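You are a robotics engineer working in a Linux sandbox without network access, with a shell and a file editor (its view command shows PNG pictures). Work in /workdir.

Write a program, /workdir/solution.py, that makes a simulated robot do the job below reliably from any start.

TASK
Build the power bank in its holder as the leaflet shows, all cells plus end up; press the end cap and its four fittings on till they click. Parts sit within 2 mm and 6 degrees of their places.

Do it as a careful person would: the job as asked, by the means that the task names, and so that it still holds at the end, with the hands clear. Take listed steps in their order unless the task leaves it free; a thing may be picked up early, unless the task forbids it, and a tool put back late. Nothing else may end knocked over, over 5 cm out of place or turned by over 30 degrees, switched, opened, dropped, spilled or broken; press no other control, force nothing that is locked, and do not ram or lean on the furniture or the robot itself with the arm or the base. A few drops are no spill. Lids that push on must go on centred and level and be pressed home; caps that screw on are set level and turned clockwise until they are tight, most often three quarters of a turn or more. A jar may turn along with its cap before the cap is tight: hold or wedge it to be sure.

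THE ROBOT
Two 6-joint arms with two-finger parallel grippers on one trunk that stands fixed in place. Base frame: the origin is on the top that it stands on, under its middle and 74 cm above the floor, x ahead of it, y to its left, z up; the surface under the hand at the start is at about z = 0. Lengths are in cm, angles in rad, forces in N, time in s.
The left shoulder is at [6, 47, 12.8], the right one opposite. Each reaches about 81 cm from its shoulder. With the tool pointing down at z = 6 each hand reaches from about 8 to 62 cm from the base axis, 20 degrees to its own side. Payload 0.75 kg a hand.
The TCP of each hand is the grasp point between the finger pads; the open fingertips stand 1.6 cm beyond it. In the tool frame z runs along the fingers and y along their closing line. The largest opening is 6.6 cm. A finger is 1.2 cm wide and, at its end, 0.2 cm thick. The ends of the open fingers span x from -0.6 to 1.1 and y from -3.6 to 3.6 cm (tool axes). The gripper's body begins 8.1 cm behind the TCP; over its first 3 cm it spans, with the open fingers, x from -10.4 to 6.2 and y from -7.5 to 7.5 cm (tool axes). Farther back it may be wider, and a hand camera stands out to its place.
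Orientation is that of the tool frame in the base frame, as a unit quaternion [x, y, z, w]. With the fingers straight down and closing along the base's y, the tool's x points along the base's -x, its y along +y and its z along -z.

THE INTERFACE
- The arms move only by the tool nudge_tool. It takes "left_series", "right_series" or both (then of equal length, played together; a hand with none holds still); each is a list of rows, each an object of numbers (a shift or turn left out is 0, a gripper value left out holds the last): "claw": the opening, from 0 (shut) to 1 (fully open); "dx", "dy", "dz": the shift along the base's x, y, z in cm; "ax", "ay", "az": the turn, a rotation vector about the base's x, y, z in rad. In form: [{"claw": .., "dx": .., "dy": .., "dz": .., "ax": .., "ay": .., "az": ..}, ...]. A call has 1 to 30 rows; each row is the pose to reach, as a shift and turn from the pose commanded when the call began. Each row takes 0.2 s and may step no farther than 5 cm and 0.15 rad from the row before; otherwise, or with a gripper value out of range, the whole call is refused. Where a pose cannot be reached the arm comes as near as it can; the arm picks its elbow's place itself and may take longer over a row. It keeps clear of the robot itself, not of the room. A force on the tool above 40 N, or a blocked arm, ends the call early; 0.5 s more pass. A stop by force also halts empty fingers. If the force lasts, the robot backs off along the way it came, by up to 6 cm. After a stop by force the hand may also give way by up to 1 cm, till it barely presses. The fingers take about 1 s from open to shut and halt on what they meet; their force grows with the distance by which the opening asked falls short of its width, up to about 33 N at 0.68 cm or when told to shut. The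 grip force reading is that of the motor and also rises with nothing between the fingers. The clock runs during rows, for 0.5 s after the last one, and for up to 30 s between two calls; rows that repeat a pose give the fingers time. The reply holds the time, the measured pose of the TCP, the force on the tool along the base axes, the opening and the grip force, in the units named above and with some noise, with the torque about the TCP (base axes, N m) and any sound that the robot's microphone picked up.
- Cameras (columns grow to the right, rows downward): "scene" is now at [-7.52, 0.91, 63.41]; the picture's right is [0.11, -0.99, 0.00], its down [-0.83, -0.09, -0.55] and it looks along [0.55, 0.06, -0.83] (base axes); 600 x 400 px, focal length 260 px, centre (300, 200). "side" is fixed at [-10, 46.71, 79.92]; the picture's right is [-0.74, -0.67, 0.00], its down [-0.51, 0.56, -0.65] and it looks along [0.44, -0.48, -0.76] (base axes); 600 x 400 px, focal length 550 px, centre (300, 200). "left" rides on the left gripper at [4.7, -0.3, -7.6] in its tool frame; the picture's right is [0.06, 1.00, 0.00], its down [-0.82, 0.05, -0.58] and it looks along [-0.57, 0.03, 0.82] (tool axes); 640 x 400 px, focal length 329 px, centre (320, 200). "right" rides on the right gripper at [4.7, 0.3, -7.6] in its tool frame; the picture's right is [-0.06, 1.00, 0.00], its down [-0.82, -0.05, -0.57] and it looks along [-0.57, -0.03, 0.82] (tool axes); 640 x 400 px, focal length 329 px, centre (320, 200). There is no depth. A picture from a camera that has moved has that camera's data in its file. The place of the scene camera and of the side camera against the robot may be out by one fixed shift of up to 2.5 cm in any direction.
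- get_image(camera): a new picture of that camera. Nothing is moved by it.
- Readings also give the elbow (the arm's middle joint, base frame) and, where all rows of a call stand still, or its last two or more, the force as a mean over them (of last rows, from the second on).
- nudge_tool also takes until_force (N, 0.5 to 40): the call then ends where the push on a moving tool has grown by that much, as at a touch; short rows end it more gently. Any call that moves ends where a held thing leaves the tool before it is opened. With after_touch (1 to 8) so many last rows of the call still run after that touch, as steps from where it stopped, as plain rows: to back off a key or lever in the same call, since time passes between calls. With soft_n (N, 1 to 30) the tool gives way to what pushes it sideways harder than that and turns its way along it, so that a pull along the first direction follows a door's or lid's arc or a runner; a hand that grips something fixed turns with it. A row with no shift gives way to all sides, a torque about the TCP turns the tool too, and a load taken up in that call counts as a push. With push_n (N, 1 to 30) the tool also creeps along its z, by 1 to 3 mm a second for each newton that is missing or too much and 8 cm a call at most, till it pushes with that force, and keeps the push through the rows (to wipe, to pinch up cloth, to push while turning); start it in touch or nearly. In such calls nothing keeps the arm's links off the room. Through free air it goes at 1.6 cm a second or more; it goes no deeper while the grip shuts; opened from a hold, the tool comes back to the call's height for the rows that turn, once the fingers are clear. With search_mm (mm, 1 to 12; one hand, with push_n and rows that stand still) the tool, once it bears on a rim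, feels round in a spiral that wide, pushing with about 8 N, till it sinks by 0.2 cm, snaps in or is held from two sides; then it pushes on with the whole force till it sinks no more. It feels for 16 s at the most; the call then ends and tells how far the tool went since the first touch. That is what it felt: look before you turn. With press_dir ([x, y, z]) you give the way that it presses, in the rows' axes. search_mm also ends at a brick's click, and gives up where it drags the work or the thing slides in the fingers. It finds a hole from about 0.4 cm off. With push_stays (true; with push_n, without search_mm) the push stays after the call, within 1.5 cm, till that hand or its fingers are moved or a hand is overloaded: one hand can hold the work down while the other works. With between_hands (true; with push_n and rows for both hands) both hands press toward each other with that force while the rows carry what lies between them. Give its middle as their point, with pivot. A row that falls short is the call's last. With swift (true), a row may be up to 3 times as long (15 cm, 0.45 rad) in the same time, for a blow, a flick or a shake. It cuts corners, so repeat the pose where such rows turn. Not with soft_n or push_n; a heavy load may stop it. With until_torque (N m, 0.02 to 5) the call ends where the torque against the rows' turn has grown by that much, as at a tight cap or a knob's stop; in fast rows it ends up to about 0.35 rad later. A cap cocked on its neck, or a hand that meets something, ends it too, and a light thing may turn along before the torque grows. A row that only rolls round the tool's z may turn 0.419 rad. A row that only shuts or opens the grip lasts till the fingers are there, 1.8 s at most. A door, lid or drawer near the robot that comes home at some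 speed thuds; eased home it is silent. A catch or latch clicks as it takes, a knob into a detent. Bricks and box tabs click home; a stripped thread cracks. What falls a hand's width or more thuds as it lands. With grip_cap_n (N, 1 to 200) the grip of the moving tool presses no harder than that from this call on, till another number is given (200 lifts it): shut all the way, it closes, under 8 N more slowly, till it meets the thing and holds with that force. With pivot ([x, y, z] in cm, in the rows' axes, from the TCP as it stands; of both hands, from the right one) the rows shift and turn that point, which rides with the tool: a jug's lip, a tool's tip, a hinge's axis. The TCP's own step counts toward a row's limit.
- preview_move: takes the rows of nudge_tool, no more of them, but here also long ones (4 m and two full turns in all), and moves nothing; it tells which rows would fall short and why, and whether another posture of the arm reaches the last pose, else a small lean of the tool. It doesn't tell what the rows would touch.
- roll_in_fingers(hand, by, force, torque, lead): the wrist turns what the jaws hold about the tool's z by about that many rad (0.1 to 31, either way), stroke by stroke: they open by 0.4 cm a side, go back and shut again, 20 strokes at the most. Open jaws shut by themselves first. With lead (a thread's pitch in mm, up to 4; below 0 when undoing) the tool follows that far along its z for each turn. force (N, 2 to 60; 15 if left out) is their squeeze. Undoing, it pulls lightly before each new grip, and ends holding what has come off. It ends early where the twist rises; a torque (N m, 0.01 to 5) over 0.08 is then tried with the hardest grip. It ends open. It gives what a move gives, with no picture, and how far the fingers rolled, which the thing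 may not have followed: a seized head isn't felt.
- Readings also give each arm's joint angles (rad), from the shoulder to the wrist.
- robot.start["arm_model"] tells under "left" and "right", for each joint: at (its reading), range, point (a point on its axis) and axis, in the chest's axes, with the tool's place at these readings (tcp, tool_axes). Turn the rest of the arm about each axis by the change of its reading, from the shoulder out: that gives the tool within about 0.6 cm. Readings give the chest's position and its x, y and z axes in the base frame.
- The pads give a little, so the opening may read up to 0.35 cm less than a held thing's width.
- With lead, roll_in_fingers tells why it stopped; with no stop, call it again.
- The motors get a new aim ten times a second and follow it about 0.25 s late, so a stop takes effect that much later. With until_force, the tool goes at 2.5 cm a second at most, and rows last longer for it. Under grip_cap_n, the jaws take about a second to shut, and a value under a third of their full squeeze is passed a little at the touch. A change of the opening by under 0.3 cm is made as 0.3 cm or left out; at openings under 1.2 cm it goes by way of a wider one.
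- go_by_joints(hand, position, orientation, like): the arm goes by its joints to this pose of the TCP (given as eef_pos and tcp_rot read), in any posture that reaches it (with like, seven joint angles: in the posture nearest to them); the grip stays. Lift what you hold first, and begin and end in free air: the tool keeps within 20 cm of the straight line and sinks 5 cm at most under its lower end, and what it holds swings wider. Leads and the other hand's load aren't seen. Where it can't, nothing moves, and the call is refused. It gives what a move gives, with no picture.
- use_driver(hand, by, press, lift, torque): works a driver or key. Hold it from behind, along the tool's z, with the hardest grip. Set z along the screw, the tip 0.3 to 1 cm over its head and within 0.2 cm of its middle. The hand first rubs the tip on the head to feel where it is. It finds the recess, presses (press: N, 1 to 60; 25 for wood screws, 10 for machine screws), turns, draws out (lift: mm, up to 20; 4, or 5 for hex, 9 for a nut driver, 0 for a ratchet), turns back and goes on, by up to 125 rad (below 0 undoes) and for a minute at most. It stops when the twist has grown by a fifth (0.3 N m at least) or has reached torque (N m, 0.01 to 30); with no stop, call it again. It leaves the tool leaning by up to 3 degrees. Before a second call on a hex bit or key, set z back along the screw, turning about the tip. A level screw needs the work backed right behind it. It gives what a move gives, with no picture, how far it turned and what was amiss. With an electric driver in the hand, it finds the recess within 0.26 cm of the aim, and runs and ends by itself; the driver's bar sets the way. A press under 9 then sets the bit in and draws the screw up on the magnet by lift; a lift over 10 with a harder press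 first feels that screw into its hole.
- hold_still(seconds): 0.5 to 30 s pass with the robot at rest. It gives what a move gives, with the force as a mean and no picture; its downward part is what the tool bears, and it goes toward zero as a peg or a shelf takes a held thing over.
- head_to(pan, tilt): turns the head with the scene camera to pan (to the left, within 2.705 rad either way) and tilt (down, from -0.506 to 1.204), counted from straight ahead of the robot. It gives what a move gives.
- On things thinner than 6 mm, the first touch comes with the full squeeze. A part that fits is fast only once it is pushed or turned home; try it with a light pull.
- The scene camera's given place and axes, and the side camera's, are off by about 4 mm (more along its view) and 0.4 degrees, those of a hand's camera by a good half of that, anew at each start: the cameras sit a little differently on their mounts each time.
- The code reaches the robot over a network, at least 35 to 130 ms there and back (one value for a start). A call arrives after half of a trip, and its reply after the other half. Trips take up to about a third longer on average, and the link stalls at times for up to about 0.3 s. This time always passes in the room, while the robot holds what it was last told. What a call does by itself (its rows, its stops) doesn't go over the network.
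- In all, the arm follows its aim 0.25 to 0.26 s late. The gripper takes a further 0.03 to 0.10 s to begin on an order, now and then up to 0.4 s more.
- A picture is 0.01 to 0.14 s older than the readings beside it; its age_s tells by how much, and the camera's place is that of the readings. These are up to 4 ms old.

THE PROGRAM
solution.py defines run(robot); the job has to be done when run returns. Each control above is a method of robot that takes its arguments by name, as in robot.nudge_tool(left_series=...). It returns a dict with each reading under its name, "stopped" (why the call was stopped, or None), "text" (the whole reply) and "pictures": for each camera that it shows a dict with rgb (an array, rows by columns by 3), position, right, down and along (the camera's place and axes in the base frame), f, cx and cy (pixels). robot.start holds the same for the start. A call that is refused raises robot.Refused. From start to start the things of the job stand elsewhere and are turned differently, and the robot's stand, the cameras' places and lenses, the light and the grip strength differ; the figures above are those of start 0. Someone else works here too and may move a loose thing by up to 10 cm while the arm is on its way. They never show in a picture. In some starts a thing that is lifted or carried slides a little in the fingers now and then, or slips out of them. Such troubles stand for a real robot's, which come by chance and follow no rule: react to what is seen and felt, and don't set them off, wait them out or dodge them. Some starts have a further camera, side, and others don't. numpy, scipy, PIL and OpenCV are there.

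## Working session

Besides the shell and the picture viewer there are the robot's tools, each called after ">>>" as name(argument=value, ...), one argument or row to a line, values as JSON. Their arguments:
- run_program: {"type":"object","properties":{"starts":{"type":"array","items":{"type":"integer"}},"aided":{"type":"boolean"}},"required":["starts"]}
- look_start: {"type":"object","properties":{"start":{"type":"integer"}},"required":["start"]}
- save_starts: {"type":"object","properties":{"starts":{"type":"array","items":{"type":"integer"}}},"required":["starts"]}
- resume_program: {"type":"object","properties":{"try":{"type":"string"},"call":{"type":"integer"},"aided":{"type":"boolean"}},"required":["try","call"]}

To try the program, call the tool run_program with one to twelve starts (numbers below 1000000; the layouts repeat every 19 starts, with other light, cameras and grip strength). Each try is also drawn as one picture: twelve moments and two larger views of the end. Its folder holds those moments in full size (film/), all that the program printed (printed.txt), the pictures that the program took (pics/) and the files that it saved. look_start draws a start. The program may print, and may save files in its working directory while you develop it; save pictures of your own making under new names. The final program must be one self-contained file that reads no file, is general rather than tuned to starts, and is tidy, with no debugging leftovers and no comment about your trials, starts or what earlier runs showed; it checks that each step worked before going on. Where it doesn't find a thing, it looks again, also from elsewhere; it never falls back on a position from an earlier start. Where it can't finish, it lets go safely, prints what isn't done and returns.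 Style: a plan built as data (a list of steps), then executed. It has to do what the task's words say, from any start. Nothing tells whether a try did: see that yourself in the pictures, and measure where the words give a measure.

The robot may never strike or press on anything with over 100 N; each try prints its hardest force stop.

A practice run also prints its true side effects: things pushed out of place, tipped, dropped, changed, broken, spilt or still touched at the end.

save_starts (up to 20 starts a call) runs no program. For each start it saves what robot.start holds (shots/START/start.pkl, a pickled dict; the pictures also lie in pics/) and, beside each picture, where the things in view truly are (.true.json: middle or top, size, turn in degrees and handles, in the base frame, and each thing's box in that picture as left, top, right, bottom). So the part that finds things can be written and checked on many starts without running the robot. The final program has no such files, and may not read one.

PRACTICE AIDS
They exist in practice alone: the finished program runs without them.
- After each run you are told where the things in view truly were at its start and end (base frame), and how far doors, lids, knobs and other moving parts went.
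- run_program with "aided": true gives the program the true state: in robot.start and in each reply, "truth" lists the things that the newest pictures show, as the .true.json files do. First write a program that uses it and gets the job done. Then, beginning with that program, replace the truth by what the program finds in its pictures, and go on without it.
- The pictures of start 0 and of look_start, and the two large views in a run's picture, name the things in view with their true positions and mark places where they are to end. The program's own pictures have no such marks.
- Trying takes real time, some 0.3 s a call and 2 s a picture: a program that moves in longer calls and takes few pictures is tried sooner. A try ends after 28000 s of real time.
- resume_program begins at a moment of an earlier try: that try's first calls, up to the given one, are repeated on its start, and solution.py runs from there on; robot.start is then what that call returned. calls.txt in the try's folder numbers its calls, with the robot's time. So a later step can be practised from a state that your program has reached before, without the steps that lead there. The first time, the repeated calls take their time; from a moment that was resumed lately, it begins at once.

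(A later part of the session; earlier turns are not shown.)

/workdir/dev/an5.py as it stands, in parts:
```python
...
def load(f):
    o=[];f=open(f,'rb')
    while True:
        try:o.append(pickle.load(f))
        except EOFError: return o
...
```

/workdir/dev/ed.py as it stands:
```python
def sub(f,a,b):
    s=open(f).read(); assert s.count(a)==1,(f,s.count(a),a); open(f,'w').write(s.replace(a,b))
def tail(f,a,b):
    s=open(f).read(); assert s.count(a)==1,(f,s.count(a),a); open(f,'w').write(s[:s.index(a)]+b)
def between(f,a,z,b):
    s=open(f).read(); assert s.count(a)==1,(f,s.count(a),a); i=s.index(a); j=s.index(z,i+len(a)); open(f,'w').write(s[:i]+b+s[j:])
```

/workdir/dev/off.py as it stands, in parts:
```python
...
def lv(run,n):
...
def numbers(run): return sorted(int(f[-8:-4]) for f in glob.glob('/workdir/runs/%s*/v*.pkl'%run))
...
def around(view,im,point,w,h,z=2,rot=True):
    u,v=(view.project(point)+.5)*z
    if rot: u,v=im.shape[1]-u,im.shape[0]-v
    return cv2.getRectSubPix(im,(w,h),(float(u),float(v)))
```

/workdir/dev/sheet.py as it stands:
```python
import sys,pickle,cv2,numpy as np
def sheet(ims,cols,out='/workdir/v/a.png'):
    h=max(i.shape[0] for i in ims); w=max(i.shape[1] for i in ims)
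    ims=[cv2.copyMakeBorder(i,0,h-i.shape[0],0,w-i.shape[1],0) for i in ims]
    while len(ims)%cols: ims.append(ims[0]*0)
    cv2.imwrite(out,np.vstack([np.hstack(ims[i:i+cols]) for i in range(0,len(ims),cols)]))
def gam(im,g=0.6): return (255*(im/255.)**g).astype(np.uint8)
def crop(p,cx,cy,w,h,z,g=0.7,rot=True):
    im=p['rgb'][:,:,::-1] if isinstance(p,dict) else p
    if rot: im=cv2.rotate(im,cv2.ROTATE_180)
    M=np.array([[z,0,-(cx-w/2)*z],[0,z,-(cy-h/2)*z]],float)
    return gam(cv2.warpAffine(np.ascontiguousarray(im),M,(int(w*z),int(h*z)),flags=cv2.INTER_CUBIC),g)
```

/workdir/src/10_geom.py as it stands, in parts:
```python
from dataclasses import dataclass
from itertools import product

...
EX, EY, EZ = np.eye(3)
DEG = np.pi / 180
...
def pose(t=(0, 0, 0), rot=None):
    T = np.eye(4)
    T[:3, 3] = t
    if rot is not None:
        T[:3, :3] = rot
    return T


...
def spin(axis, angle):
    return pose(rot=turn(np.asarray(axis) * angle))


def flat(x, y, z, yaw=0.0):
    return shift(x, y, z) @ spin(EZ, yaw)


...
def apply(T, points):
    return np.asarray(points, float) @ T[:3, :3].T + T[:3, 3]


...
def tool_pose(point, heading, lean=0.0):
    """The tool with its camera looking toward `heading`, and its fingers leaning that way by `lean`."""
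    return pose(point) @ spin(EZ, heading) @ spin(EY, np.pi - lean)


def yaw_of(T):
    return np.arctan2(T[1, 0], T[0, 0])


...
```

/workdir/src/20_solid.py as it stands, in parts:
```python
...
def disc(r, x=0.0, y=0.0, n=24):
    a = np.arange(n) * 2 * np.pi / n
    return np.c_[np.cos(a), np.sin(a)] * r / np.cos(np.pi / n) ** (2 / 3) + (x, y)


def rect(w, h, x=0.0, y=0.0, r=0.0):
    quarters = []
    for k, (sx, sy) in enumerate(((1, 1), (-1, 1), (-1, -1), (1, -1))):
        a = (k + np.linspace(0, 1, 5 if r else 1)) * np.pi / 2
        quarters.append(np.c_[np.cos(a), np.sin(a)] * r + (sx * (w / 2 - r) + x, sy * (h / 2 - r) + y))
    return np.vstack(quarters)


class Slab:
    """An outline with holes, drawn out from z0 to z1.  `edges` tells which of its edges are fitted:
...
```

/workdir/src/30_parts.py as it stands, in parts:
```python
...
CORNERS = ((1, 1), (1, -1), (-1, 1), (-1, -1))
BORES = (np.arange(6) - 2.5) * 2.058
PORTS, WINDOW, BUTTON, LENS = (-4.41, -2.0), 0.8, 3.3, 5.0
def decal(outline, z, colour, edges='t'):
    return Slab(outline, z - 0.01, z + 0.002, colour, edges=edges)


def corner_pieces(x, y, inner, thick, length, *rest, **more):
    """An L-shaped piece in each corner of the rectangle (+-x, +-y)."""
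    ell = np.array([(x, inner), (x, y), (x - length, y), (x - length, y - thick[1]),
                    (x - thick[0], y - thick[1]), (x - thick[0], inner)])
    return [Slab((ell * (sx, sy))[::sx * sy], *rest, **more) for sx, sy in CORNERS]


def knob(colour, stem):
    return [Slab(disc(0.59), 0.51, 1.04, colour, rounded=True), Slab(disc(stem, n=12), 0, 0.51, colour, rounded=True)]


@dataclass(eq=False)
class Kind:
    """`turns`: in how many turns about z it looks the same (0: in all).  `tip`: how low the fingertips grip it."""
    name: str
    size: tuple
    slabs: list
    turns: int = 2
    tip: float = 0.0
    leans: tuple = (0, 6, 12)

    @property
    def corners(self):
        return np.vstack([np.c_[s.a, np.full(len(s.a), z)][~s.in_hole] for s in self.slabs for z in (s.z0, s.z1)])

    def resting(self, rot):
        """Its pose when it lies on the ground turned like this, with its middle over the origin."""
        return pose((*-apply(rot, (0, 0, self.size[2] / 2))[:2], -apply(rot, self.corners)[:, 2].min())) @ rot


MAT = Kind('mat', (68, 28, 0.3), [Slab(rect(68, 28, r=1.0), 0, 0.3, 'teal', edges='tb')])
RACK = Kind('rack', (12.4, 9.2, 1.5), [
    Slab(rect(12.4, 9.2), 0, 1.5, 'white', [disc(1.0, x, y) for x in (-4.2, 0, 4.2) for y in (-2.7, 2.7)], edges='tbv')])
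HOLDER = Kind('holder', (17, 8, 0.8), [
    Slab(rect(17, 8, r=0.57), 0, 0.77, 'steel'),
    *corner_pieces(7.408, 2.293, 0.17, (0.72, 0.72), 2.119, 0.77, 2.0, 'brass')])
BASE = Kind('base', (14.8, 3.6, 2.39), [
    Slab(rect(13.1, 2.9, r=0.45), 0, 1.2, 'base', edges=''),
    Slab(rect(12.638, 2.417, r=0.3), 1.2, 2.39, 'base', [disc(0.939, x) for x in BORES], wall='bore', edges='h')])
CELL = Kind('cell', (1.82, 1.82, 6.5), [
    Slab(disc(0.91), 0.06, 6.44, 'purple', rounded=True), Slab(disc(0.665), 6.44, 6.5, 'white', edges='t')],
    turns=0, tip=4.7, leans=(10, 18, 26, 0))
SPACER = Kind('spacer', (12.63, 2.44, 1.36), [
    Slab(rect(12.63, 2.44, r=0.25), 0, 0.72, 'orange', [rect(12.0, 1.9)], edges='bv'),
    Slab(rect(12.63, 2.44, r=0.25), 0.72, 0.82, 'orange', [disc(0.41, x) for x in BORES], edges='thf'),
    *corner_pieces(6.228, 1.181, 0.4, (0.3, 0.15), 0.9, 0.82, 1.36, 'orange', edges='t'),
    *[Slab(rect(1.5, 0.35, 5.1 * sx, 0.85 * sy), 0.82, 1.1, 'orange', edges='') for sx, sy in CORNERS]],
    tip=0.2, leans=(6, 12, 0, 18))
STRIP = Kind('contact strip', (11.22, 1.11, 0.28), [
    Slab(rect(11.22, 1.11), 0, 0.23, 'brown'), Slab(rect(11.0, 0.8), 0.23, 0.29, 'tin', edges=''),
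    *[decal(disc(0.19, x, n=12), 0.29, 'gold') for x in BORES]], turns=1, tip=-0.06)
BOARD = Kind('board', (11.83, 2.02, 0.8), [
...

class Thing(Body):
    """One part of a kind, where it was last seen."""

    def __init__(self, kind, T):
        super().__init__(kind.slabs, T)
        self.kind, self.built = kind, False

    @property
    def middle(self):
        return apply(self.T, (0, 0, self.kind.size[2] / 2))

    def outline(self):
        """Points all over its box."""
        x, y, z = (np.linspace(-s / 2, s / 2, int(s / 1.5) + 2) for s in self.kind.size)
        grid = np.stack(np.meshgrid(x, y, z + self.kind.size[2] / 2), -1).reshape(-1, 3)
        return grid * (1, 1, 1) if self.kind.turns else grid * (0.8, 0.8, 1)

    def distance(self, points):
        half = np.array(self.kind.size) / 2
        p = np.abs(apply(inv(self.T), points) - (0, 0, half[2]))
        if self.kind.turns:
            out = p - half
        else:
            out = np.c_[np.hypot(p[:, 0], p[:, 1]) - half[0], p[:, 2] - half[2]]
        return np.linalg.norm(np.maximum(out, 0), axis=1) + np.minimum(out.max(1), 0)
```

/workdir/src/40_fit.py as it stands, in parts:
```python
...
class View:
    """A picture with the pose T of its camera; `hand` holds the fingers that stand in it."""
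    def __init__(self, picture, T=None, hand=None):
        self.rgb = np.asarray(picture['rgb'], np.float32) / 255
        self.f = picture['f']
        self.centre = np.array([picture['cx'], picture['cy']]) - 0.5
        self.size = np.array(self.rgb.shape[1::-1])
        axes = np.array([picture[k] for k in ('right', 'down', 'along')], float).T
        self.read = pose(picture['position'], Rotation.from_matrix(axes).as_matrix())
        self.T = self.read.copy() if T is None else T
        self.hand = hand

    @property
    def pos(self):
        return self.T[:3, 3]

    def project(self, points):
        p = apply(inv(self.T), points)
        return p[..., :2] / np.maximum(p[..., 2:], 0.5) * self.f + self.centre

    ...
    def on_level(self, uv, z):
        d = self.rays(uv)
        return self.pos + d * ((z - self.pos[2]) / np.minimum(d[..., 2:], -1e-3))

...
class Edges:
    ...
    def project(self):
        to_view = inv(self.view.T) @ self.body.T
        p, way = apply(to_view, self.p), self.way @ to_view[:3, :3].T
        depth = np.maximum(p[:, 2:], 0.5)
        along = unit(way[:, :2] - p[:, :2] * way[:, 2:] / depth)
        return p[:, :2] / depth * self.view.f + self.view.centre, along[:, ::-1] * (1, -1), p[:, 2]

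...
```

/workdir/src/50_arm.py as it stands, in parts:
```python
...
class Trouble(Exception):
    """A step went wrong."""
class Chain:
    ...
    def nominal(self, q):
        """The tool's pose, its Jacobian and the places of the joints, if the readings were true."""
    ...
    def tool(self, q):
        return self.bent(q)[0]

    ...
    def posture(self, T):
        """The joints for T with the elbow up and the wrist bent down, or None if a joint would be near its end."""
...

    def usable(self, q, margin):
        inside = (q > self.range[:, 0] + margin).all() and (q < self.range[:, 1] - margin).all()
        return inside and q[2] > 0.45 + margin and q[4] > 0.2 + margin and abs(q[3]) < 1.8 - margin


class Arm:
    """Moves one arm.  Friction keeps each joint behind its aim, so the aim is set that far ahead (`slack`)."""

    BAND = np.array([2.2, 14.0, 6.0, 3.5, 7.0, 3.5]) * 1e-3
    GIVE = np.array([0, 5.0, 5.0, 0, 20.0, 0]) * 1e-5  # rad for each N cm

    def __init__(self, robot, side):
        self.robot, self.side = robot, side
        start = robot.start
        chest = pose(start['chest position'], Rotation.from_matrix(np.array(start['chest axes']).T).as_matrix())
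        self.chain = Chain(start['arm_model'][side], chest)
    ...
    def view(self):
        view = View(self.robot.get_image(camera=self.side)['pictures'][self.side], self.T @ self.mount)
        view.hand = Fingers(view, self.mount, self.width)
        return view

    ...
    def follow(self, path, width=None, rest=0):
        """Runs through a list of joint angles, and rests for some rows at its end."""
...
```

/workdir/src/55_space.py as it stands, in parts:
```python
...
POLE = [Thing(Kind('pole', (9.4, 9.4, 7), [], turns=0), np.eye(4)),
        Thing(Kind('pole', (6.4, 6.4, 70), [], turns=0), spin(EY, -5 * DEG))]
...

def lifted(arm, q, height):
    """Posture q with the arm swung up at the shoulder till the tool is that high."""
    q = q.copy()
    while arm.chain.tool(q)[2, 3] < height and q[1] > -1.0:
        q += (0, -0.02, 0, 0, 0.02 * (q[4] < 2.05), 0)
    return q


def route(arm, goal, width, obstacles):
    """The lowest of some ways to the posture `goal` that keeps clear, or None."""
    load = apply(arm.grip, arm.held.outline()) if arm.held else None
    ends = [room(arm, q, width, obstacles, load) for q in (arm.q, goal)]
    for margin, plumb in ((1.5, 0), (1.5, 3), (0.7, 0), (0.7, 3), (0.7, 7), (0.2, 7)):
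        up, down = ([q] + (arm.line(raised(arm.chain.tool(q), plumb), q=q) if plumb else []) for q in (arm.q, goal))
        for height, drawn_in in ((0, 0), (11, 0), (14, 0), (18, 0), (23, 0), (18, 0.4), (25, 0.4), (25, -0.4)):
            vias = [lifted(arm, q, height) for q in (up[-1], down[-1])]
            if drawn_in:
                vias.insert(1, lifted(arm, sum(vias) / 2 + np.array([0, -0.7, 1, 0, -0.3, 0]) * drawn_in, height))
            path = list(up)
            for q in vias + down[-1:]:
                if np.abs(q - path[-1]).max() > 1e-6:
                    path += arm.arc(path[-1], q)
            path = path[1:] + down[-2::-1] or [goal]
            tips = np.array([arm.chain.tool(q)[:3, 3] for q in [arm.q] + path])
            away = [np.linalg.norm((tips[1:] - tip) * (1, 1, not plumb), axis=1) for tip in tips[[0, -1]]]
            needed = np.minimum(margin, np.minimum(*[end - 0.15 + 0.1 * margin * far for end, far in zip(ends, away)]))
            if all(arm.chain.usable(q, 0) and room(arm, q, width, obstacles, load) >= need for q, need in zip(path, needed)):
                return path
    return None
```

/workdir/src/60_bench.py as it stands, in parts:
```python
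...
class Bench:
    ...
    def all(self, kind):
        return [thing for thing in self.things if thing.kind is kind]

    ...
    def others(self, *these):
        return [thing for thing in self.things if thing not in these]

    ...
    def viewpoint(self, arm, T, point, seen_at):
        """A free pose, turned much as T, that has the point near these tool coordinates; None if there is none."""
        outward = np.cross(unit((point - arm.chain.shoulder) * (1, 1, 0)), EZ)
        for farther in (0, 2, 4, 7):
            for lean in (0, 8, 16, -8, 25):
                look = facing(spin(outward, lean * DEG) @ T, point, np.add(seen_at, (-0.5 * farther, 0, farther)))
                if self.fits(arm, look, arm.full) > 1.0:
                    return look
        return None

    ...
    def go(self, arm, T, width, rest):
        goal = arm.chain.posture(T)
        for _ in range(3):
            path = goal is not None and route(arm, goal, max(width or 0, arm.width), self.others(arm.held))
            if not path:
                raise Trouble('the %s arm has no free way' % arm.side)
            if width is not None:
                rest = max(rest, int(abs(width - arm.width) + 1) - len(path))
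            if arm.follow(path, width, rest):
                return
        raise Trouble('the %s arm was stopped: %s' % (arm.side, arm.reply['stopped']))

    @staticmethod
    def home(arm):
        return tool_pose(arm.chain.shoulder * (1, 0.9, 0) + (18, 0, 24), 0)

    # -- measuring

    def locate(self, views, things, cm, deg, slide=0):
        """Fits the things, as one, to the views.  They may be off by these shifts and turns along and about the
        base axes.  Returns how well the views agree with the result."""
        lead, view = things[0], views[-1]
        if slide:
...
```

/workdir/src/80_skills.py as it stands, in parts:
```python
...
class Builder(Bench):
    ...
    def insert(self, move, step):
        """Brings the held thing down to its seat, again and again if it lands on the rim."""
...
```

```bash
cd /workdir && python3 - <<'P'
import sys; sys.path.insert(0,'dev')
from ed import *
between('src/50_arm.py','    def usable(self, q, margin):','\n\nclass Arm','''    def usable(self, q, margin):
        """Whether the posture is clear of the joints' ends and of awkward folds, with the elbow over the robot's stand."""
        inside = (q > self.range[:, 0] + margin).all() and (q < self.range[:, 1] - margin).all()
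        elbow = abs(self.shoulder[1]) + (8.0 - 30.6 * np.sin(q[1] + 0.2)) * np.sin(q[0]) + 3 * abs(np.cos(q[0]))
        bent = q[2] > 0.25 + 3.5 * margin and q[4] > 0.2 + margin and abs(q[3]) < 1.8 - margin
        return inside and bent and elbow < 58.5 - 6 * margin
''')
between('src/55_space.py','def lifted(','\n\ndef route','''def lifted(arm, q, height):
    """Posture q with the arm swung up, at the shoulder while that leans forward, till the tool is that high."""
    q = q.copy()
    while arm.chain.tool(q)[2, 3] < height and q[2] > 0.4:
        q[1 if q[1] > -0.1 else 2] -= 0.02
        q[4] += 0.02 * (q[4] < 2.05)
    return q
''')
between('src/60_bench.py','        goal = arm.chain.posture(T)\n        for _ in range(3):','\n    @staticmethod\n    def home','''        goal = arm.chain.posture(T)
        path = goal is not None and route(arm, goal, max(width or 0, arm.width), self.others(arm.held))
        if not path:
            raise Trouble('the %s arm has no free way' % arm.side)
        if width is not None:
            rest = max(rest, int(abs(width - arm.width) + 1) - len(path))
        if not arm.follow(path, width, rest):
            raise Trouble('the %s arm was stopped: %s' % (arm.side, arm.reply['stopped']))
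''')
sub('src/60_bench.py','for lean in (0, 8, 16, -8, 25):','for lean in (0, 8, -8, 16, -16, 25, -25):')
P
cat > dev/an15.py <<'P'
exec(open('/workdir/dev/off.py').read())
class R: start=pickle.load(open('/workdir/shots/5/start.pkl','rb'))
b=Builder(R)
for a in b.arms:
    c=a.chain
    for q in ([ 1.,-0.39,2.27,0.02,1.26,0.29],[1.54,-0.37,2.31,-0.03,1.24,0.08],[ 0.32,-0.56,2.03,-0.06,1.67,0.28],[1,0,2,0,1,0]):
        q=np.array(q); print(c.nominal(q)[2][2], abs(c.shoulder[1])+(-30.6*np.sin(q[1]+.2))*np.sin(q[0]), abs(c.shoulder[1]) + (8.0 - 30.6 * np.sin(q[1] + 0.2)) * np.sin(q[0]) + 3 * abs(np.cos(q[0])))
    print(c.posture(b.home(a)))
a=b.arms[0]
for r in (18,21,24,27,30):
    print(r,[ [int(a.chain.posture(tool_pose((6+r*.3,47-r*.954,z),-1.26,l*DEG)) is not None) for l in (-16,-8,0,8,16)] for z in (1,5,10,14)])
P
python3 dev/an15.py
cat > dev/an16.py <<'P'
exec(open('/workdir/dev/off.py').read())
def meds(rgb):
    h=cv2.cvtColor(rgb,cv2.COLOR_RGB2HSV); w=(h[...,0]>15)&(h[...,0]<50)&(h[...,1]>.2)&(h[...,2]>.2); t=(h[...,0]>165)&(h[...,0]<205)&(h[...,1]>.4)&(h[...,2]>.2)
    return [np.median(rgb[m],0) if m.sum()>3000 else np.full(3,np.nan) for m in (w,t)]
for s in (20,24,25,29,31,33):
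    run='025_start%d'%s; d=pickle.load(open('runs/%s/head.pkl'%run,'rb')); print(s,'head',*meds(View(d['picture']).rgb))
    for side in ('left','right'):
        m=np.array([meds(v.rgb) for v in (lv(run,n) for n in numbers(run)) if v.d['side']==side]); print('   ',side,*np.nanmean(m,0),'sd',*np.nanstd(m,0))
P
python3 dev/an16.py
```

```text
[ 2.8  51.94 42.83] 51.84532621847973 60.198001014547316
[ 5.82 52.28 42.94] 52.156921355938394 60.24550237802962
[-4.36 50.41 41.4 ] 50.37329527492791 55.73753401410418
[ 9.2  41.97 42.81] 41.86685723038562 50.219532026453216
[ 0.26 -0.57  2.05  0.    1.66  0.25]
[  2.83 -51.99  42.83] 51.88052621867173 60.23320101473932
[  5.86 -52.32  42.94] 52.1921213561304 60.280702378221626
[ -4.32 -50.45  41.4 ] 50.40849527511992 55.772734014296184
[  9.23 -42.01  42.82] 41.902057230577626 50.25473202664522
[ 0.26 -0.57  2.05  0.    1.66  0.25]
18 [[1, 1, 1, 0, 0], [1, 0, 0, 0, 0], [0, 0, 0, 0, 0], [0, 0, 0, 0, 0]]
21 [[1, 1, 1, 1, 0], [1, 1, 0, 0, 0], [1, 0, 0, 0, 0], [1, 0, 0, 0, 0]]
24 [[1, 1, 1, 1, 1], [1, 1, 1, 1, 0], [1, 1, 0, 0, 0], [1, 1, 0, 0, 0]]
27 [[1, 1, 1, 1, 1], [1, 1, 1, 1, 1], [1, 1, 1, 1, 0], [1, 1, 1, 0, 0]]
30 [[1, 1, 1, 1, 1], [1, 1, 1, 1, 1], [1, 1, 1, 1, 1], [1, 1, 1, 1, 0]]
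20 head [0.66 0.54 0.41] [0.22 0.64 0.67]
    left [0.76 0.66 0.5 ] [0.21 0.67 0.73] sd [0.12 0.11 0.09] [0.02 0.07 0.07]
    right [0.74 0.63 0.47] [0.19 0.6  0.65] sd [0.05 0.04 0.03] [0.02 0.05 0.05]
24 head [0.56 0.49 0.39] [0.15 0.51 0.6 ]
    left [0.61 0.53 0.41] [0.16 0.55 0.63] sd [0.08 0.08 0.06] [0.01 0.04 0.05]
    right [0.66 0.58 0.46] [0.16 0.56 0.65] sd [0.05 0.05 0.04] [0.02 0.04 0.05]
25 head [0.43 0.37 0.29] [0.1  0.37 0.44]
    left [0.56 0.48 0.37] [0.15 0.49 0.57] sd [0.09 0.08 0.07] [0.01 0.04 0.05]
    right [0.61 0.51 0.4 ] [0.15 0.51 0.59] sd [0.04 0.04 0.03] [0.02 0.04 0.05]
29 head [0.48 0.4  0.29] [0.16 0.47 0.49]
    left [0.61 0.48 0.33] [0.17 0.5  0.52] sd [0.07 0.06 0.05] [0.01 0.04 0.04]
    right [0.73 0.57 0.41] [0.19 0.56 0.58] sd [0.06 0.05 0.04] [0.02 0.05 0.05]
31 head [0.58 0.49 0.36] [0.15 0.49 0.55]
    left [0.65 0.56 0.42] [0.17 0.56 0.63] sd [0.08 0.08 0.07] [0.02 0.05 0.05]
    right [0.71 0.59 0.44] [0.17 0.56 0.61] sd [0.05 0.05 0.04] [0.01 0.04 0.04]
33 head [0.57 0.47 0.34] [0.17 0.52 0.55]
    left [0.64 0.52 0.37] [0.18 0.54 0.58] sd [0.09 0.08 0.06] [0.02 0.04 0.05]
    right [0.67 0.55 0.4 ] [0.17 0.53 0.57] sd [0.05 0.05 0.04] [0.01 0.04 0.04]
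```

```bash
cd /workdir && cat > dev/an17.py <<'P'
exec(open('/workdir/dev/off.py').read())
def balanced(rgb):
    hue,sat,val=cv2.split(cv2.cvtColor(rgb,cv2.COLOR_RGB2HSV))
    wood=(abs(hue-33)<17)&(sat>.2)&(val>.2); teal=(abs(hue-186)<18)&(sat>.45)&(val>.2)
    g=np.median(np.vstack([rgb[wood]/(.70,.59,.44),rgb[teal]/(.18,.60,.66)]),0)
    return (rgb/g).astype(np.float32)
if __name__=='__main__':
    rows=[]
    import collections
    st=collections.defaultdict(list)
    for s in (20,24,25,29,31,33):
        run='025_start%d'%s
        for name,point,ns in pickle.load(open('runs/%s/pairs.pkl'%run,'rb')):
            if ns and s in (20,25,29) and (name!='cell' or s==20):
                v=lv(run,ns[0]); im=(np.clip(balanced(v.rgb)[:,:,::-1]*.85,0,1)*255).astype(np.uint8)
                st[s].append(cv2.resize(around(v,cv2.rotate(im,cv2.ROTATE_180),point,170,140,z=1),None,fx=1,fy=1))
    sheet(st[20]+st[25]+st[29],8)
P
python3 dev/an17.py
```

```text
(no output)
```

View /workdir/v/a.png

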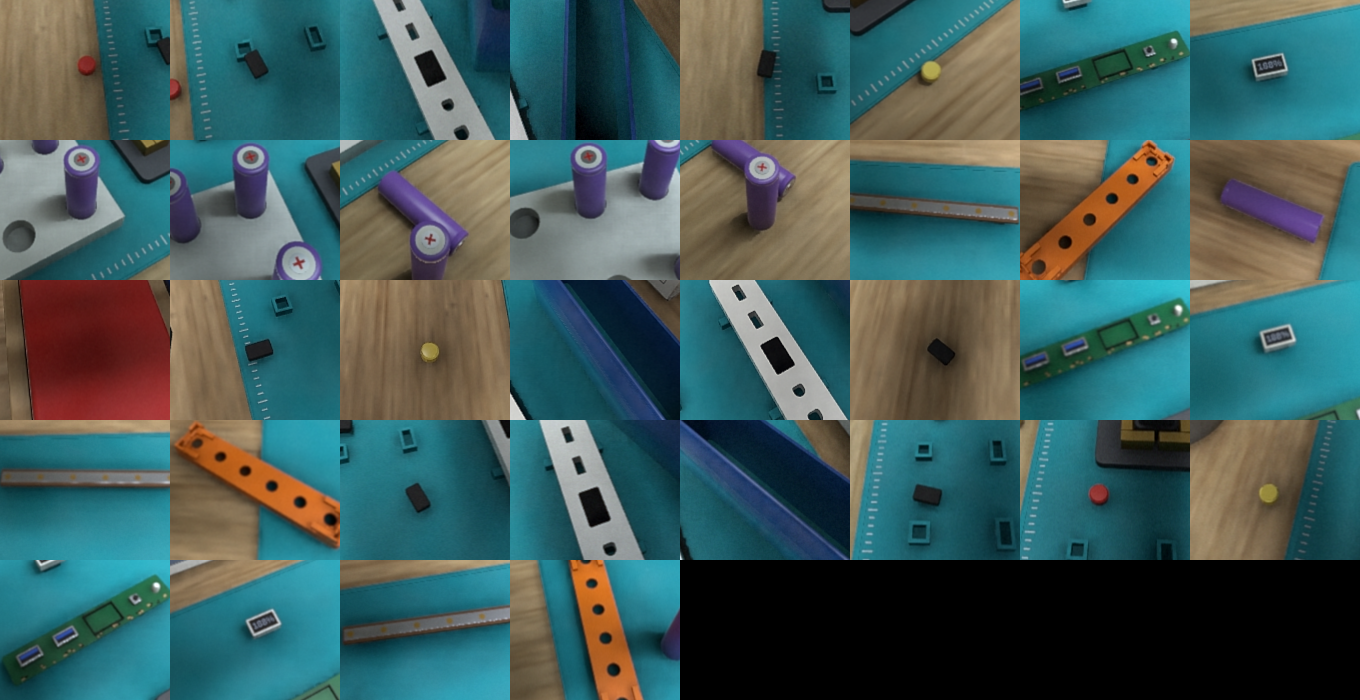

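```bash
cd /workdir && awk '/== start 6 /,/== start 7 /' v/all.txt | grep -i "red\|cell" ; cat > dev/an18.py <<'P'
exec(open('/workdir/dev/an17.py').read().split("if __name__")[0])
def classes(rgb):
    hue,sat,val=cv2.split(cv2.cvtColor(cv2.GaussianBlur(balanced(rgb),(0,0),.6),cv2.COLOR_RGB2HSV))
    def band(lo,hi,s): return ((hue-lo)%360<hi-lo)&(sat>s)
    out=np.zeros(hue.shape,int)
    rules=[('dark',(val<.3)),('white',(val>.3)),('wood',band(18,46,.22)&(val>.17)),('teal',band(172,203,.4)&(val>.1)),('green',band(110,172,.4)&(val>.12)),('blue',band(203,240,.5)&(val>.06)),('purple',band(245,300,.3)&(val>.12)),
       ('red',band(-20,12,.5)&(val>.2)),('orange',band(12,36,.64)&(val>.2)),('yellow',band(46,70,.42)&(val>.25))]
    for k,(n,m) in enumerate(rules): out[m]=k
    return out
PAL=np.array([(0,0,0),(255,255,255),(110,140,170),(150,140,40),(0,200,0),(255,60,0),(200,0,170),(0,0,255),(0,130,255),(0,255,255)],np.uint8)
if __name__=='__main__':
    ims=[]
    for s,k in ((20,2),(25,3),(29,9),(31,13),(33,8),(24,1)):
        run='025_start%d'%s; name,point,ns=pickle.load(open('runs/%s/pairs.pkl'%run,'rb'))[k]
        v=lv(run,ns[0]); ims.append(cv2.rotate(PAL[classes(v.rgb)],cv2.ROTATE_180))
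    for s in (25,29):
        ims.append(PAL[classes(View(pickle.load(open('runs/025_start%d/head.pkl'%s,'rb'))['picture']).rgb)])
    sheet(ims,2)
P
python3 dev/an18.py
```

```text
    orange cell spacer [35.2, 32.6, 1.0] [12.6, 2.4, 1.4] 60.0 3 [0.0, 2.0] 
    purple cell [22.4, 23.3, 3.6] [1.8, 1.8, 6.5] 58.0 0 [0.3, 6.8] 
    purple cell [22.5, -10.8, 3.6] [1.8, 1.8, 6.5] 40.0 0 [0.3, 6.8] 
    purple cell [26.6, 16.0, 3.9] [1.8, 1.8, 6.5] -90.0 0 [0.6, 7.1] 
    purple cell [32.0, 11.8, 3.9] [1.8, 1.8, 6.5] -90.0 0 [0.6, 7.1] 
    purple cell [32.0, 16.0, 3.9] [1.8, 1.8, 6.5] -90.0 0 [0.6, 7.1] 
    purple cell [47.9, 32.3, 3.6] [1.8, 1.8, 6.5] -29.0 0 [0.3, 6.8] 
```

View /workdir/v/a.png

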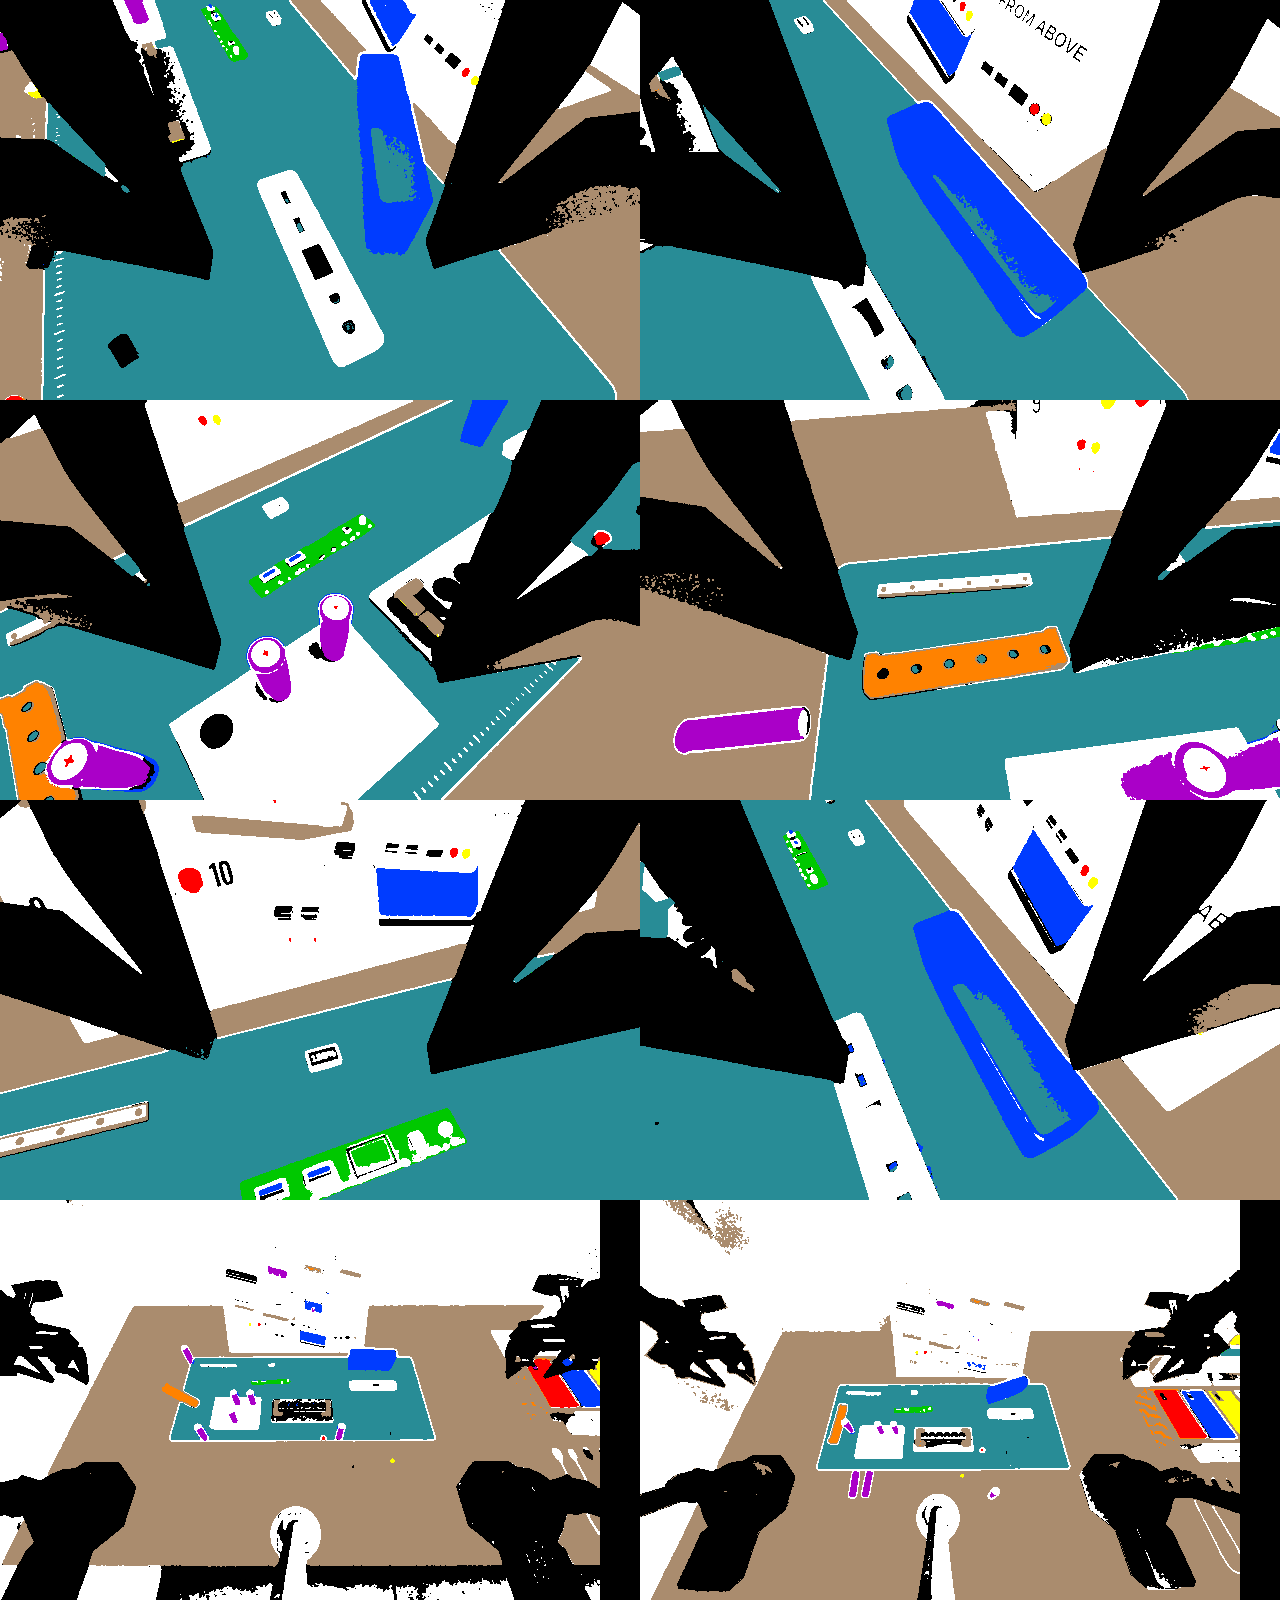

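```bash
cd /workdir && cat > src/70_find.py <<'P'
# ---------------------------------------------------------------- finding things

# hue from, hue to, least saturation, least brightness
HUES = dict(wood=(18, 46, 0.22, 0.17), teal=(172, 203, 0.4, 0.1), green=(110, 172, 0.4, 0.12), blue=(203, 240, 0.5, 0.06),
            purple=(245, 300, 0.3, 0.12), red=(-20, 12, 0.5, 0.2), orange=(12, 36, 0.64, 0.2), yellow=(44, 70, 0.42, 0.25))
WORK_AREA = np.array([(-6, -40), (66, 52)])
UNSEEN = Thing(Kind('what may stand there', (200, 200, 7.8), []), np.eye(4))


def colour_masks(rgb):
    """Which pixels have which colour, once the picture is balanced on the wood and the mat."""
    def sort(image):
        hue, saturation, value = cv2.split(cv2.cvtColor(image.astype(np.float32), cv2.COLOR_RGB2HSV))
        masks = {name: ((hue - lo) % 360 < hi - lo) & (saturation > s) & (value > v) for name, (lo, hi, s, v) in HUES.items()}
        plain = ~np.any(list(masks.values()), axis=0)
        return dict(masks, plain=plain, dark=plain & (value < 0.32))

    rgb = cv2.GaussianBlur(rgb, (0, 0), 0.6)
    masks = sort(rgb)
    gains = np.vstack([rgb[masks['wood']] / (0.70, 0.59, 0.44), rgb[masks['teal']] / (0.18, 0.60, 0.66), (1, 1, 1)])
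    return sort(rgb / np.median(gains, axis=0))


def hull(view, points):
    return cv2.convexHull(np.clip(view.project(points), -2000, 2000).astype(np.float32))[:, 0]


def covered(view, things):
    """The pixels that the fingers or these things take up."""
    mask = np.zeros(view.rgb.shape[:2], np.uint8)
    for thing in things:
        points = apply(thing.T, thing.kind.corners if max(thing.kind.size) < 20 and thing.slabs else thing.outline())
        points = points[(points - view.pos) @ view.T[:3, 2] > 1]
        if len(points):
            cv2.fillConvexPoly(mask, np.round(hull(view, points)).astype(np.int32), 1)
    mask = cv2.dilate(mask, np.ones((7, 7) if view.hand else (5, 5), np.uint8))
    return (mask | view.hand.near if view.hand else mask) > 0


def in_work_area(view):
    xy = view.on_level(np.indices(view.size).T, 0)[..., :2]
    return ((xy > WORK_AREA[0]) & (xy < WORK_AREA[1])).all(-1)


def clues(view, things):
    """Places where the picture shows something that the known things do not account for, each with its contrast."""
    picture = np.round(view.rgb * 255).astype(np.uint8)
    ground = cv2.medianBlur(picture, int(3 * view.f / view.pos[2]) * 2 + 1).astype(np.float32)
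    odd = np.linalg.norm(picture - ground, axis=2) / (np.linalg.norm(ground, axis=2) + 20)
    odd = cv2.GaussianBlur(odd, (0, 0), 0.25 * view.f / view.pos[2]) * (in_work_area(view) & ~covered(view, things))
    count, labels, _, centres = cv2.connectedComponentsWithStats((odd > 0.16).astype(np.uint8))
    return [(view.on_level(centres[k], 1.5), odd[labels == k].max()) for k in range(1, count)]


def best_match(view, evidence, kind, rest, point, patch):
    """The pose in which the kind's outline, resting like this near the point, covers the evidence best in that patch."""
    corners = apply(rest, kind.corners)
    scale = view.f / np.linalg.norm(point - view.pos)
    radius = np.hypot(*corners[:, :2].T).max() * scale
    zoom = min(1.0, max(20 / radius, 6 / (np.sort(kind.size)[1] * scale)))
    upright = abs(rest[2, 2]) > 0.99
    yaws = [0] if upright and not kind.turns else np.linspace(0, 2 * np.pi, min(int(radius * zoom * 1.5) + 12, 120), False)
    pad = int(2.5 * radius * zoom) + 12
    image = cv2.resize(evidence, None, fx=zoom, fy=zoom, interpolation=cv2.INTER_AREA)
    image = cv2.copyMakeBorder(image, *[2 * pad] * 4, cv2.BORDER_CONSTANT, value=0.4)
    middle = point + EZ * corners[:, 2].max() / 2
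    anchor, best = view.project(middle), (-1.0, None)
    for yaw in yaws[:(len(yaws) + 1) // 2 if upright else None]:
        T = flat(*point, yaw)
        outline = (hull(view, apply(T, corners)) - anchor) * zoom
        lead = np.minimum(np.ceil(4 - outline.min(0)).astype(int), pad)
        inside = np.zeros(np.minimum(outline.max(0) + lead + 5, 2 * pad).astype(int)[::-1], np.uint8)
        cv2.fillConvexPoly(inside, np.round((outline + lead) * 16).astype(np.int32), 1, shift=4)
        ring = cv2.dilate(inside, np.ones((7, 7), np.uint8)) - inside
        (x0, y0), (x1, y1) = np.round(patch * zoom).astype(int) + 2 * pad - lead
        window = image[y0:y1 + inside.shape[0], x0:x1 + inside.shape[1]]
        template = (inside / inside.sum() - 0.6 * ring / max(ring.sum(), 1)).astype(np.float32)
        _, score, _, at = cv2.minMaxLoc(cv2.matchTemplate(window, template, cv2.TM_CCORR))
        if score > best[0]:
            pixel = (np.add(at, (x0, y0)) + lead - 2 * pad + 0.5) / zoom - 0.5
            best = score, pose(view.on_level(pixel, middle[2]) - middle) @ T @ rest
    return best


def guesses(view, kind, things, near=None):
    """For each patch of the kind's colour and each way that it can rest: its likeliest pose there, with a score."""
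    if view.masks is None:
        view.masks = colour_masks(view.rgb)
    hidden = covered(view, [t for t in things if t.kind is not MAT and not (t.kind is RACK and kind is CELL)])
    scale = view.f / np.linalg.norm((near if near is not None else view.on_level(view.centre, 0)) - view.pos)
    area = np.sort(kind.size)[1] * max(kind.size) * scale ** 2
    mask = view.masks[kind.colour].astype(np.uint8)
    contours, tree = cv2.findContours(mask, cv2.RETR_CCOMP, cv2.CHAIN_APPROX_SIMPLE)
    for k, contour in enumerate(contours):
        if tree[0, k, 3] >= 0 and cv2.contourArea(contour) < 0.5 * area:
            cv2.fillPoly(mask, [contour], 1)
    mask = cv2.morphologyEx(mask, cv2.MORPH_OPEN, np.ones((5, 5) if view.hand else (3, 3), np.uint8))
    evidence = np.where(hidden, 0.4, mask).astype(np.float32)
    count, labels, boxes, centres = cv2.connectedComponentsWithStats(mask * (~hidden & in_work_area(view)))
    for k in np.flatnonzero(boxes[1:, 4] > 0.12 * area) + 1:
        if near is not None and np.linalg.norm(view.on_level(np.argwhere(labels == k)[:, ::-1], 1) - near, axis=1).min() > 7:
            continue
        for rest in kind.rests:
            patch = np.array([boxes[k, :2], boxes[k, :2] + boxes[k, 2:4] - 1]) + np.array([[-1], [1]]) * area ** 0.5 * 0.5
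            point = view.on_level(centres[k], 1) - 0.7 * EZ
            for _ in range(2):
                score, T = best_match(view, evidence, kind, rest, point, np.clip(patch, 0, view.size - 1))
                middle = apply(T, (0, 0, kind.size[2] / 2))
                point, patch = np.r_[middle[:2], point[2]], view.project(middle) + np.array([[-1], [1]]) * area ** 0.5 * 0.3
                if score < 0.35:
                    break
            else:
                yield score, T
P
python3 - <<'P'
import sys; sys.path.insert(0,'dev')
from ed import *
f='src/30_parts.py'
between(f,'@dataclass(eq=False)\nclass Kind','class Thing(Body)','''@dataclass(eq=False)
class Kind:
    """`colour` is what it is found by, `lies` the turns about x and y in which it may rest, `turns` in how many turns
    about z it looks the same (0: in all), `tip` how low the fingertips grip it and `leans` how the hand may lean."""
    name: str
    size: tuple
    slabs: list
    colour: str = 'plain'
    lies: tuple = ((0, 0),)
    turns: int = 2
    tip: float = 0.0
    leans: tuple = (0, 6, 12, -6)

    @cached_property
    def corners(self):
        return np.vstack([np.c_[s.a, np.full(len(s.a), z)][~s.in_hole] for s in self.slabs for z in (s.z0, s.z1)])

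    @cached_property
    def rests(self):
        return [self.resting(spin(EX, x * DEG) @ spin(EY, y * DEG)) for x, y in self.lies]

    def resting(self, rot):
        """Its pose when it lies on the ground turned like this, with its middle over the origin."""
        return pose((*-apply(rot, (0, 0, self.size[2] / 2))[:2], -apply(rot, self.corners)[:, 2].min())) @ rot


TUMBLES = (0, 0), (76, 0), (180, 0)
MAT = Kind('mat', (68, 28, 0.3), [Slab(rect(68, 28, r=1.0), 0, 0.3, 'teal', edges='tb')], 'teal')
LEAFLET = Kind('leaflet', (42, 1, 29.7), [Slab(rect(42, 0.05), 0, 29.7, 'white', edges='bv', rounded=True)], lies=((-27, 0),))
RACK = Kind('rack', (12.4, 9.2, 1.5), [
    Slab(rect(12.4, 9.2), 0, 1.5, 'white', [disc(1.0, x, y) for x in (-4.2, 0, 4.2) for y in (-2.7, 2.7)], edges='tbv')])
HOLDER = Kind('holder', (17, 8, 0.8), [
    Slab(rect(17, 8, r=0.57), 0, 0.77, 'steel'),
    *corner_pieces(7.408, 2.293, 0.17, (0.72, 0.72), 2.119, 0.77, 2.0, 'brass')])
BASE = Kind('base', (14.8, 3.6, 2.39), [
    Slab(rect(13.1, 2.9, r=0.45), 0, 1.2, 'base', edges=''),
    Slab(rect(12.638, 2.417, r=0.3), 1.2, 2.39, 'base', [disc(0.939, x) for x in BORES], wall='bore', edges='h')])
CELL = Kind('cell', (1.82, 1.82, 6.5), [
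    Slab(disc(0.91), 0.06, 6.44, 'purple', rounded=True), Slab(disc(0.665), 6.44, 6.5, 'white', edges='t'),
    Slab(disc(0.665), 0, 0.06, 'tin', edges='')], 'purple', ((0, 0), (90, 0)), turns=0, tip=4.7, leans=(10, 18, 26, 0, -8))
SPACER = Kind('spacer', (12.63, 2.44, 1.36), [
    Slab(rect(12.63, 2.44, r=0.25), 0, 0.72, 'orange', [rect(12.0, 1.9)], edges='bv'),
    Slab(rect(12.63, 2.44, r=0.25), 0.72, 0.82, 'orange', [disc(0.41, x) for x in BORES], edges='thf'),
    *corner_pieces(6.228, 1.181, 0.4, (0.3, 0.15), 0.9, 0.82, 1.36, 'orange', edges='t'),
    *[Slab(rect(1.5, 0.35, 5.1 * sx, 0.85 * sy), 0.82, 1.1, 'orange', edges='') for sx, sy in CORNERS]],
    'orange', tip=0.2, leans=(6, 12, 0, 18, -6))
STRIP = Kind('contact strip', (11.22, 1.11, 0.28), [
    Slab(rect(11.22, 1.11), 0, 0.23, 'brown'), Slab(rect(11.0, 0.8), 0.23, 0.29, 'tin', edges=''),
    *[decal(disc(0.19, x, n=12), 0.29, 'gold') for x in BORES]], turns=1, tip=-0.06)
BOARD = Kind('board', (11.83, 2.02, 0.8), [
    Slab(rect(11.83, 2.02, r=0.12), 0, 0.16, 'green', edges='tb'),
    *[Slab(rect(1.45, 0.725, x), 0.16, 0.805, 'tin', side='green', edges='t') for x in (-4.425, -2.013)],
    Slab(rect(2.257, 1.464, WINDOW), 0.16, 0.395, 'black', [rect(2.1, 1.3, WINDOW)]),
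    Slab(rect(0.615, 0.615, 3.313), 0.16, 0.495, 'tin', side='green', edges='t'),
    Slab(disc(0.205, 5.05, n=12), 0.16, 0.745, 'white')], 'green', turns=1, tip=-0.15)
GAUGE = Kind('gauge', (2.02, 1.22, 0.6), [
    Slab(rect(2.02, 1.22), 0, 0.6, 'white'), decal(rect(1.805, 0.995), 0.6, 'base')], turns=1, tip=0.33)
SLEEVE = Kind('sleeve', (13.16, 2.89, 7.1), [
    Slab(rect(13.16, 2.89, r=0.47), 0, 7.1, 'blue', [rect(12.815, 2.545, r=0.3)], wall='navy', edges='tbvh')],
    'blue', tip=5.0, leans=(10, 18, 26, 0))
CAP = Kind('end cap', (13.16, 2.93, 1.0), [
    Slab(rect(13.16, 2.93, r=0.52), 0.155, 1.0, 'white', edges='tbv'), Slab(rect(12.6, 2.4), 0, 0.155, 'grey', edges=''),
    *[decal(rect(1.27, 0.565, x), 1.0, 'base') for x in PORTS], decal(rect(2.18, 1.275, 0.81), 1.0, 'black'),
    decal(disc(0.347, BUTTON, n=16), 1.0, 'base'), decal(disc(0.395, LENS, n=16), 1.0, 'base')],
    turns=1, tip=0.3, leans=(6, 12, 0, 18))
RED = Kind('red button', (1.2, 1.2, 1.15), knob('red', 0.3), 'red', TUMBLES, turns=0, tip=0.65)
YELLOW = Kind('yellow lens', (1.2, 1.2, 1.15), knob('yellow', 0.35), 'yellow', TUMBLES, turns=0, tip=0.65)
COVER = Kind('port cover', (1.68, 0.99, 1.05), [
    Slab(rect(1.68, 0.98, r=0.12), 0.56, 1.01, 'black', rounded=True),
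    Slab(rect(1.18, 0.5), 0, 0.56, 'black', rounded=True)], 'dark', (*TUMBLES, (0, 78)), tip=0.65)


''')
sub('src/10_geom.py','from itertools import product','from functools import cached_property\nfrom itertools import product')
sub('src/40_fit.py','        self.hand = hand\n','        self.hand, self.masks = hand, None\n')
P
cat > dev/an19.py <<'P'
exec(open('/workdir/dev/off.py').read())
import time
def heads():
    for s in (20,24,25,29,31,33):
        d=pickle.load(open('runs/025_start%d/head.pkl'%s,'rb')); yield s,View(d['picture']),d['truth']
if __name__=='__main__':
  ims=[]
  for s,v,truth in heads():
    things=list(POLE); im=(v.rgb[:,:,::-1]*255).astype(np.uint8).copy()
    cap=[t for t in truth if 'end cap' in t['name']][0]['centre']; print(s,'holder',cap[0]-7.5,cap[1]+20)
    for kind in (MAT,LEAFLET,HOLDER,RACK):
        t0=time.time(); g=sorted(guesses(v,kind,things),key=lambda p:-p[0])
        print('  ',kind.name,'%.1fs'%(time.time()-t0),[('%.2f'%sc,T[:3,3],round(yaw_of(T)/DEG)) for sc,T in g[:2]])
        if g:
            things.append(Thing(kind,g[0][1])); cv2.polylines(im,[np.round(hull(v,apply(g[0][1],kind.corners))).astype(np.int32)],True,(0,255,0))
    for p,c in clues(v,[t for t in things if t.kind is not MAT]):
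        u=v.project(p); cv2.circle(im,(int(u[0]),int(u[1])),5,(0,0,255) if c>.3 else (0,255,255),1)
    ims.append(cv2.resize(im[60:360,90:510],None,fx=1.6,fy=1.6))
  sheet(ims,2)
P
python3 dev/an19.py
```

```text
20 holder 30.299999999999997 3.5
   mat 0.1s []
   leaflet 0.0s []
   holder 0.0s []
   rack 0.0s []
24 holder 20.3 -1.5
   mat 0.0s []
   leaflet 0.0s []
   holder 0.0s []
   rack 0.0s []
25 holder 30.299999999999997 -1.5
   mat 0.1s []
   leaflet 0.0s []
   holder 0.0s []
   rack 0.0s []
29 holder 20.3 -1.5
   mat 0.1s []
   leaflet 0.0s []
   holder 0.0s []
   rack 0.0s []
31 holder 30.299999999999997 -1.5
   mat 0.1s []
   leaflet 0.0s []
   holder 0.0s []
   rack 0.0s []
33 holder 30.299999999999997 -1.5
   mat 0.1s []
   leaflet 0.0s []
   holder 0.0s []
   rack 0.0s []
```

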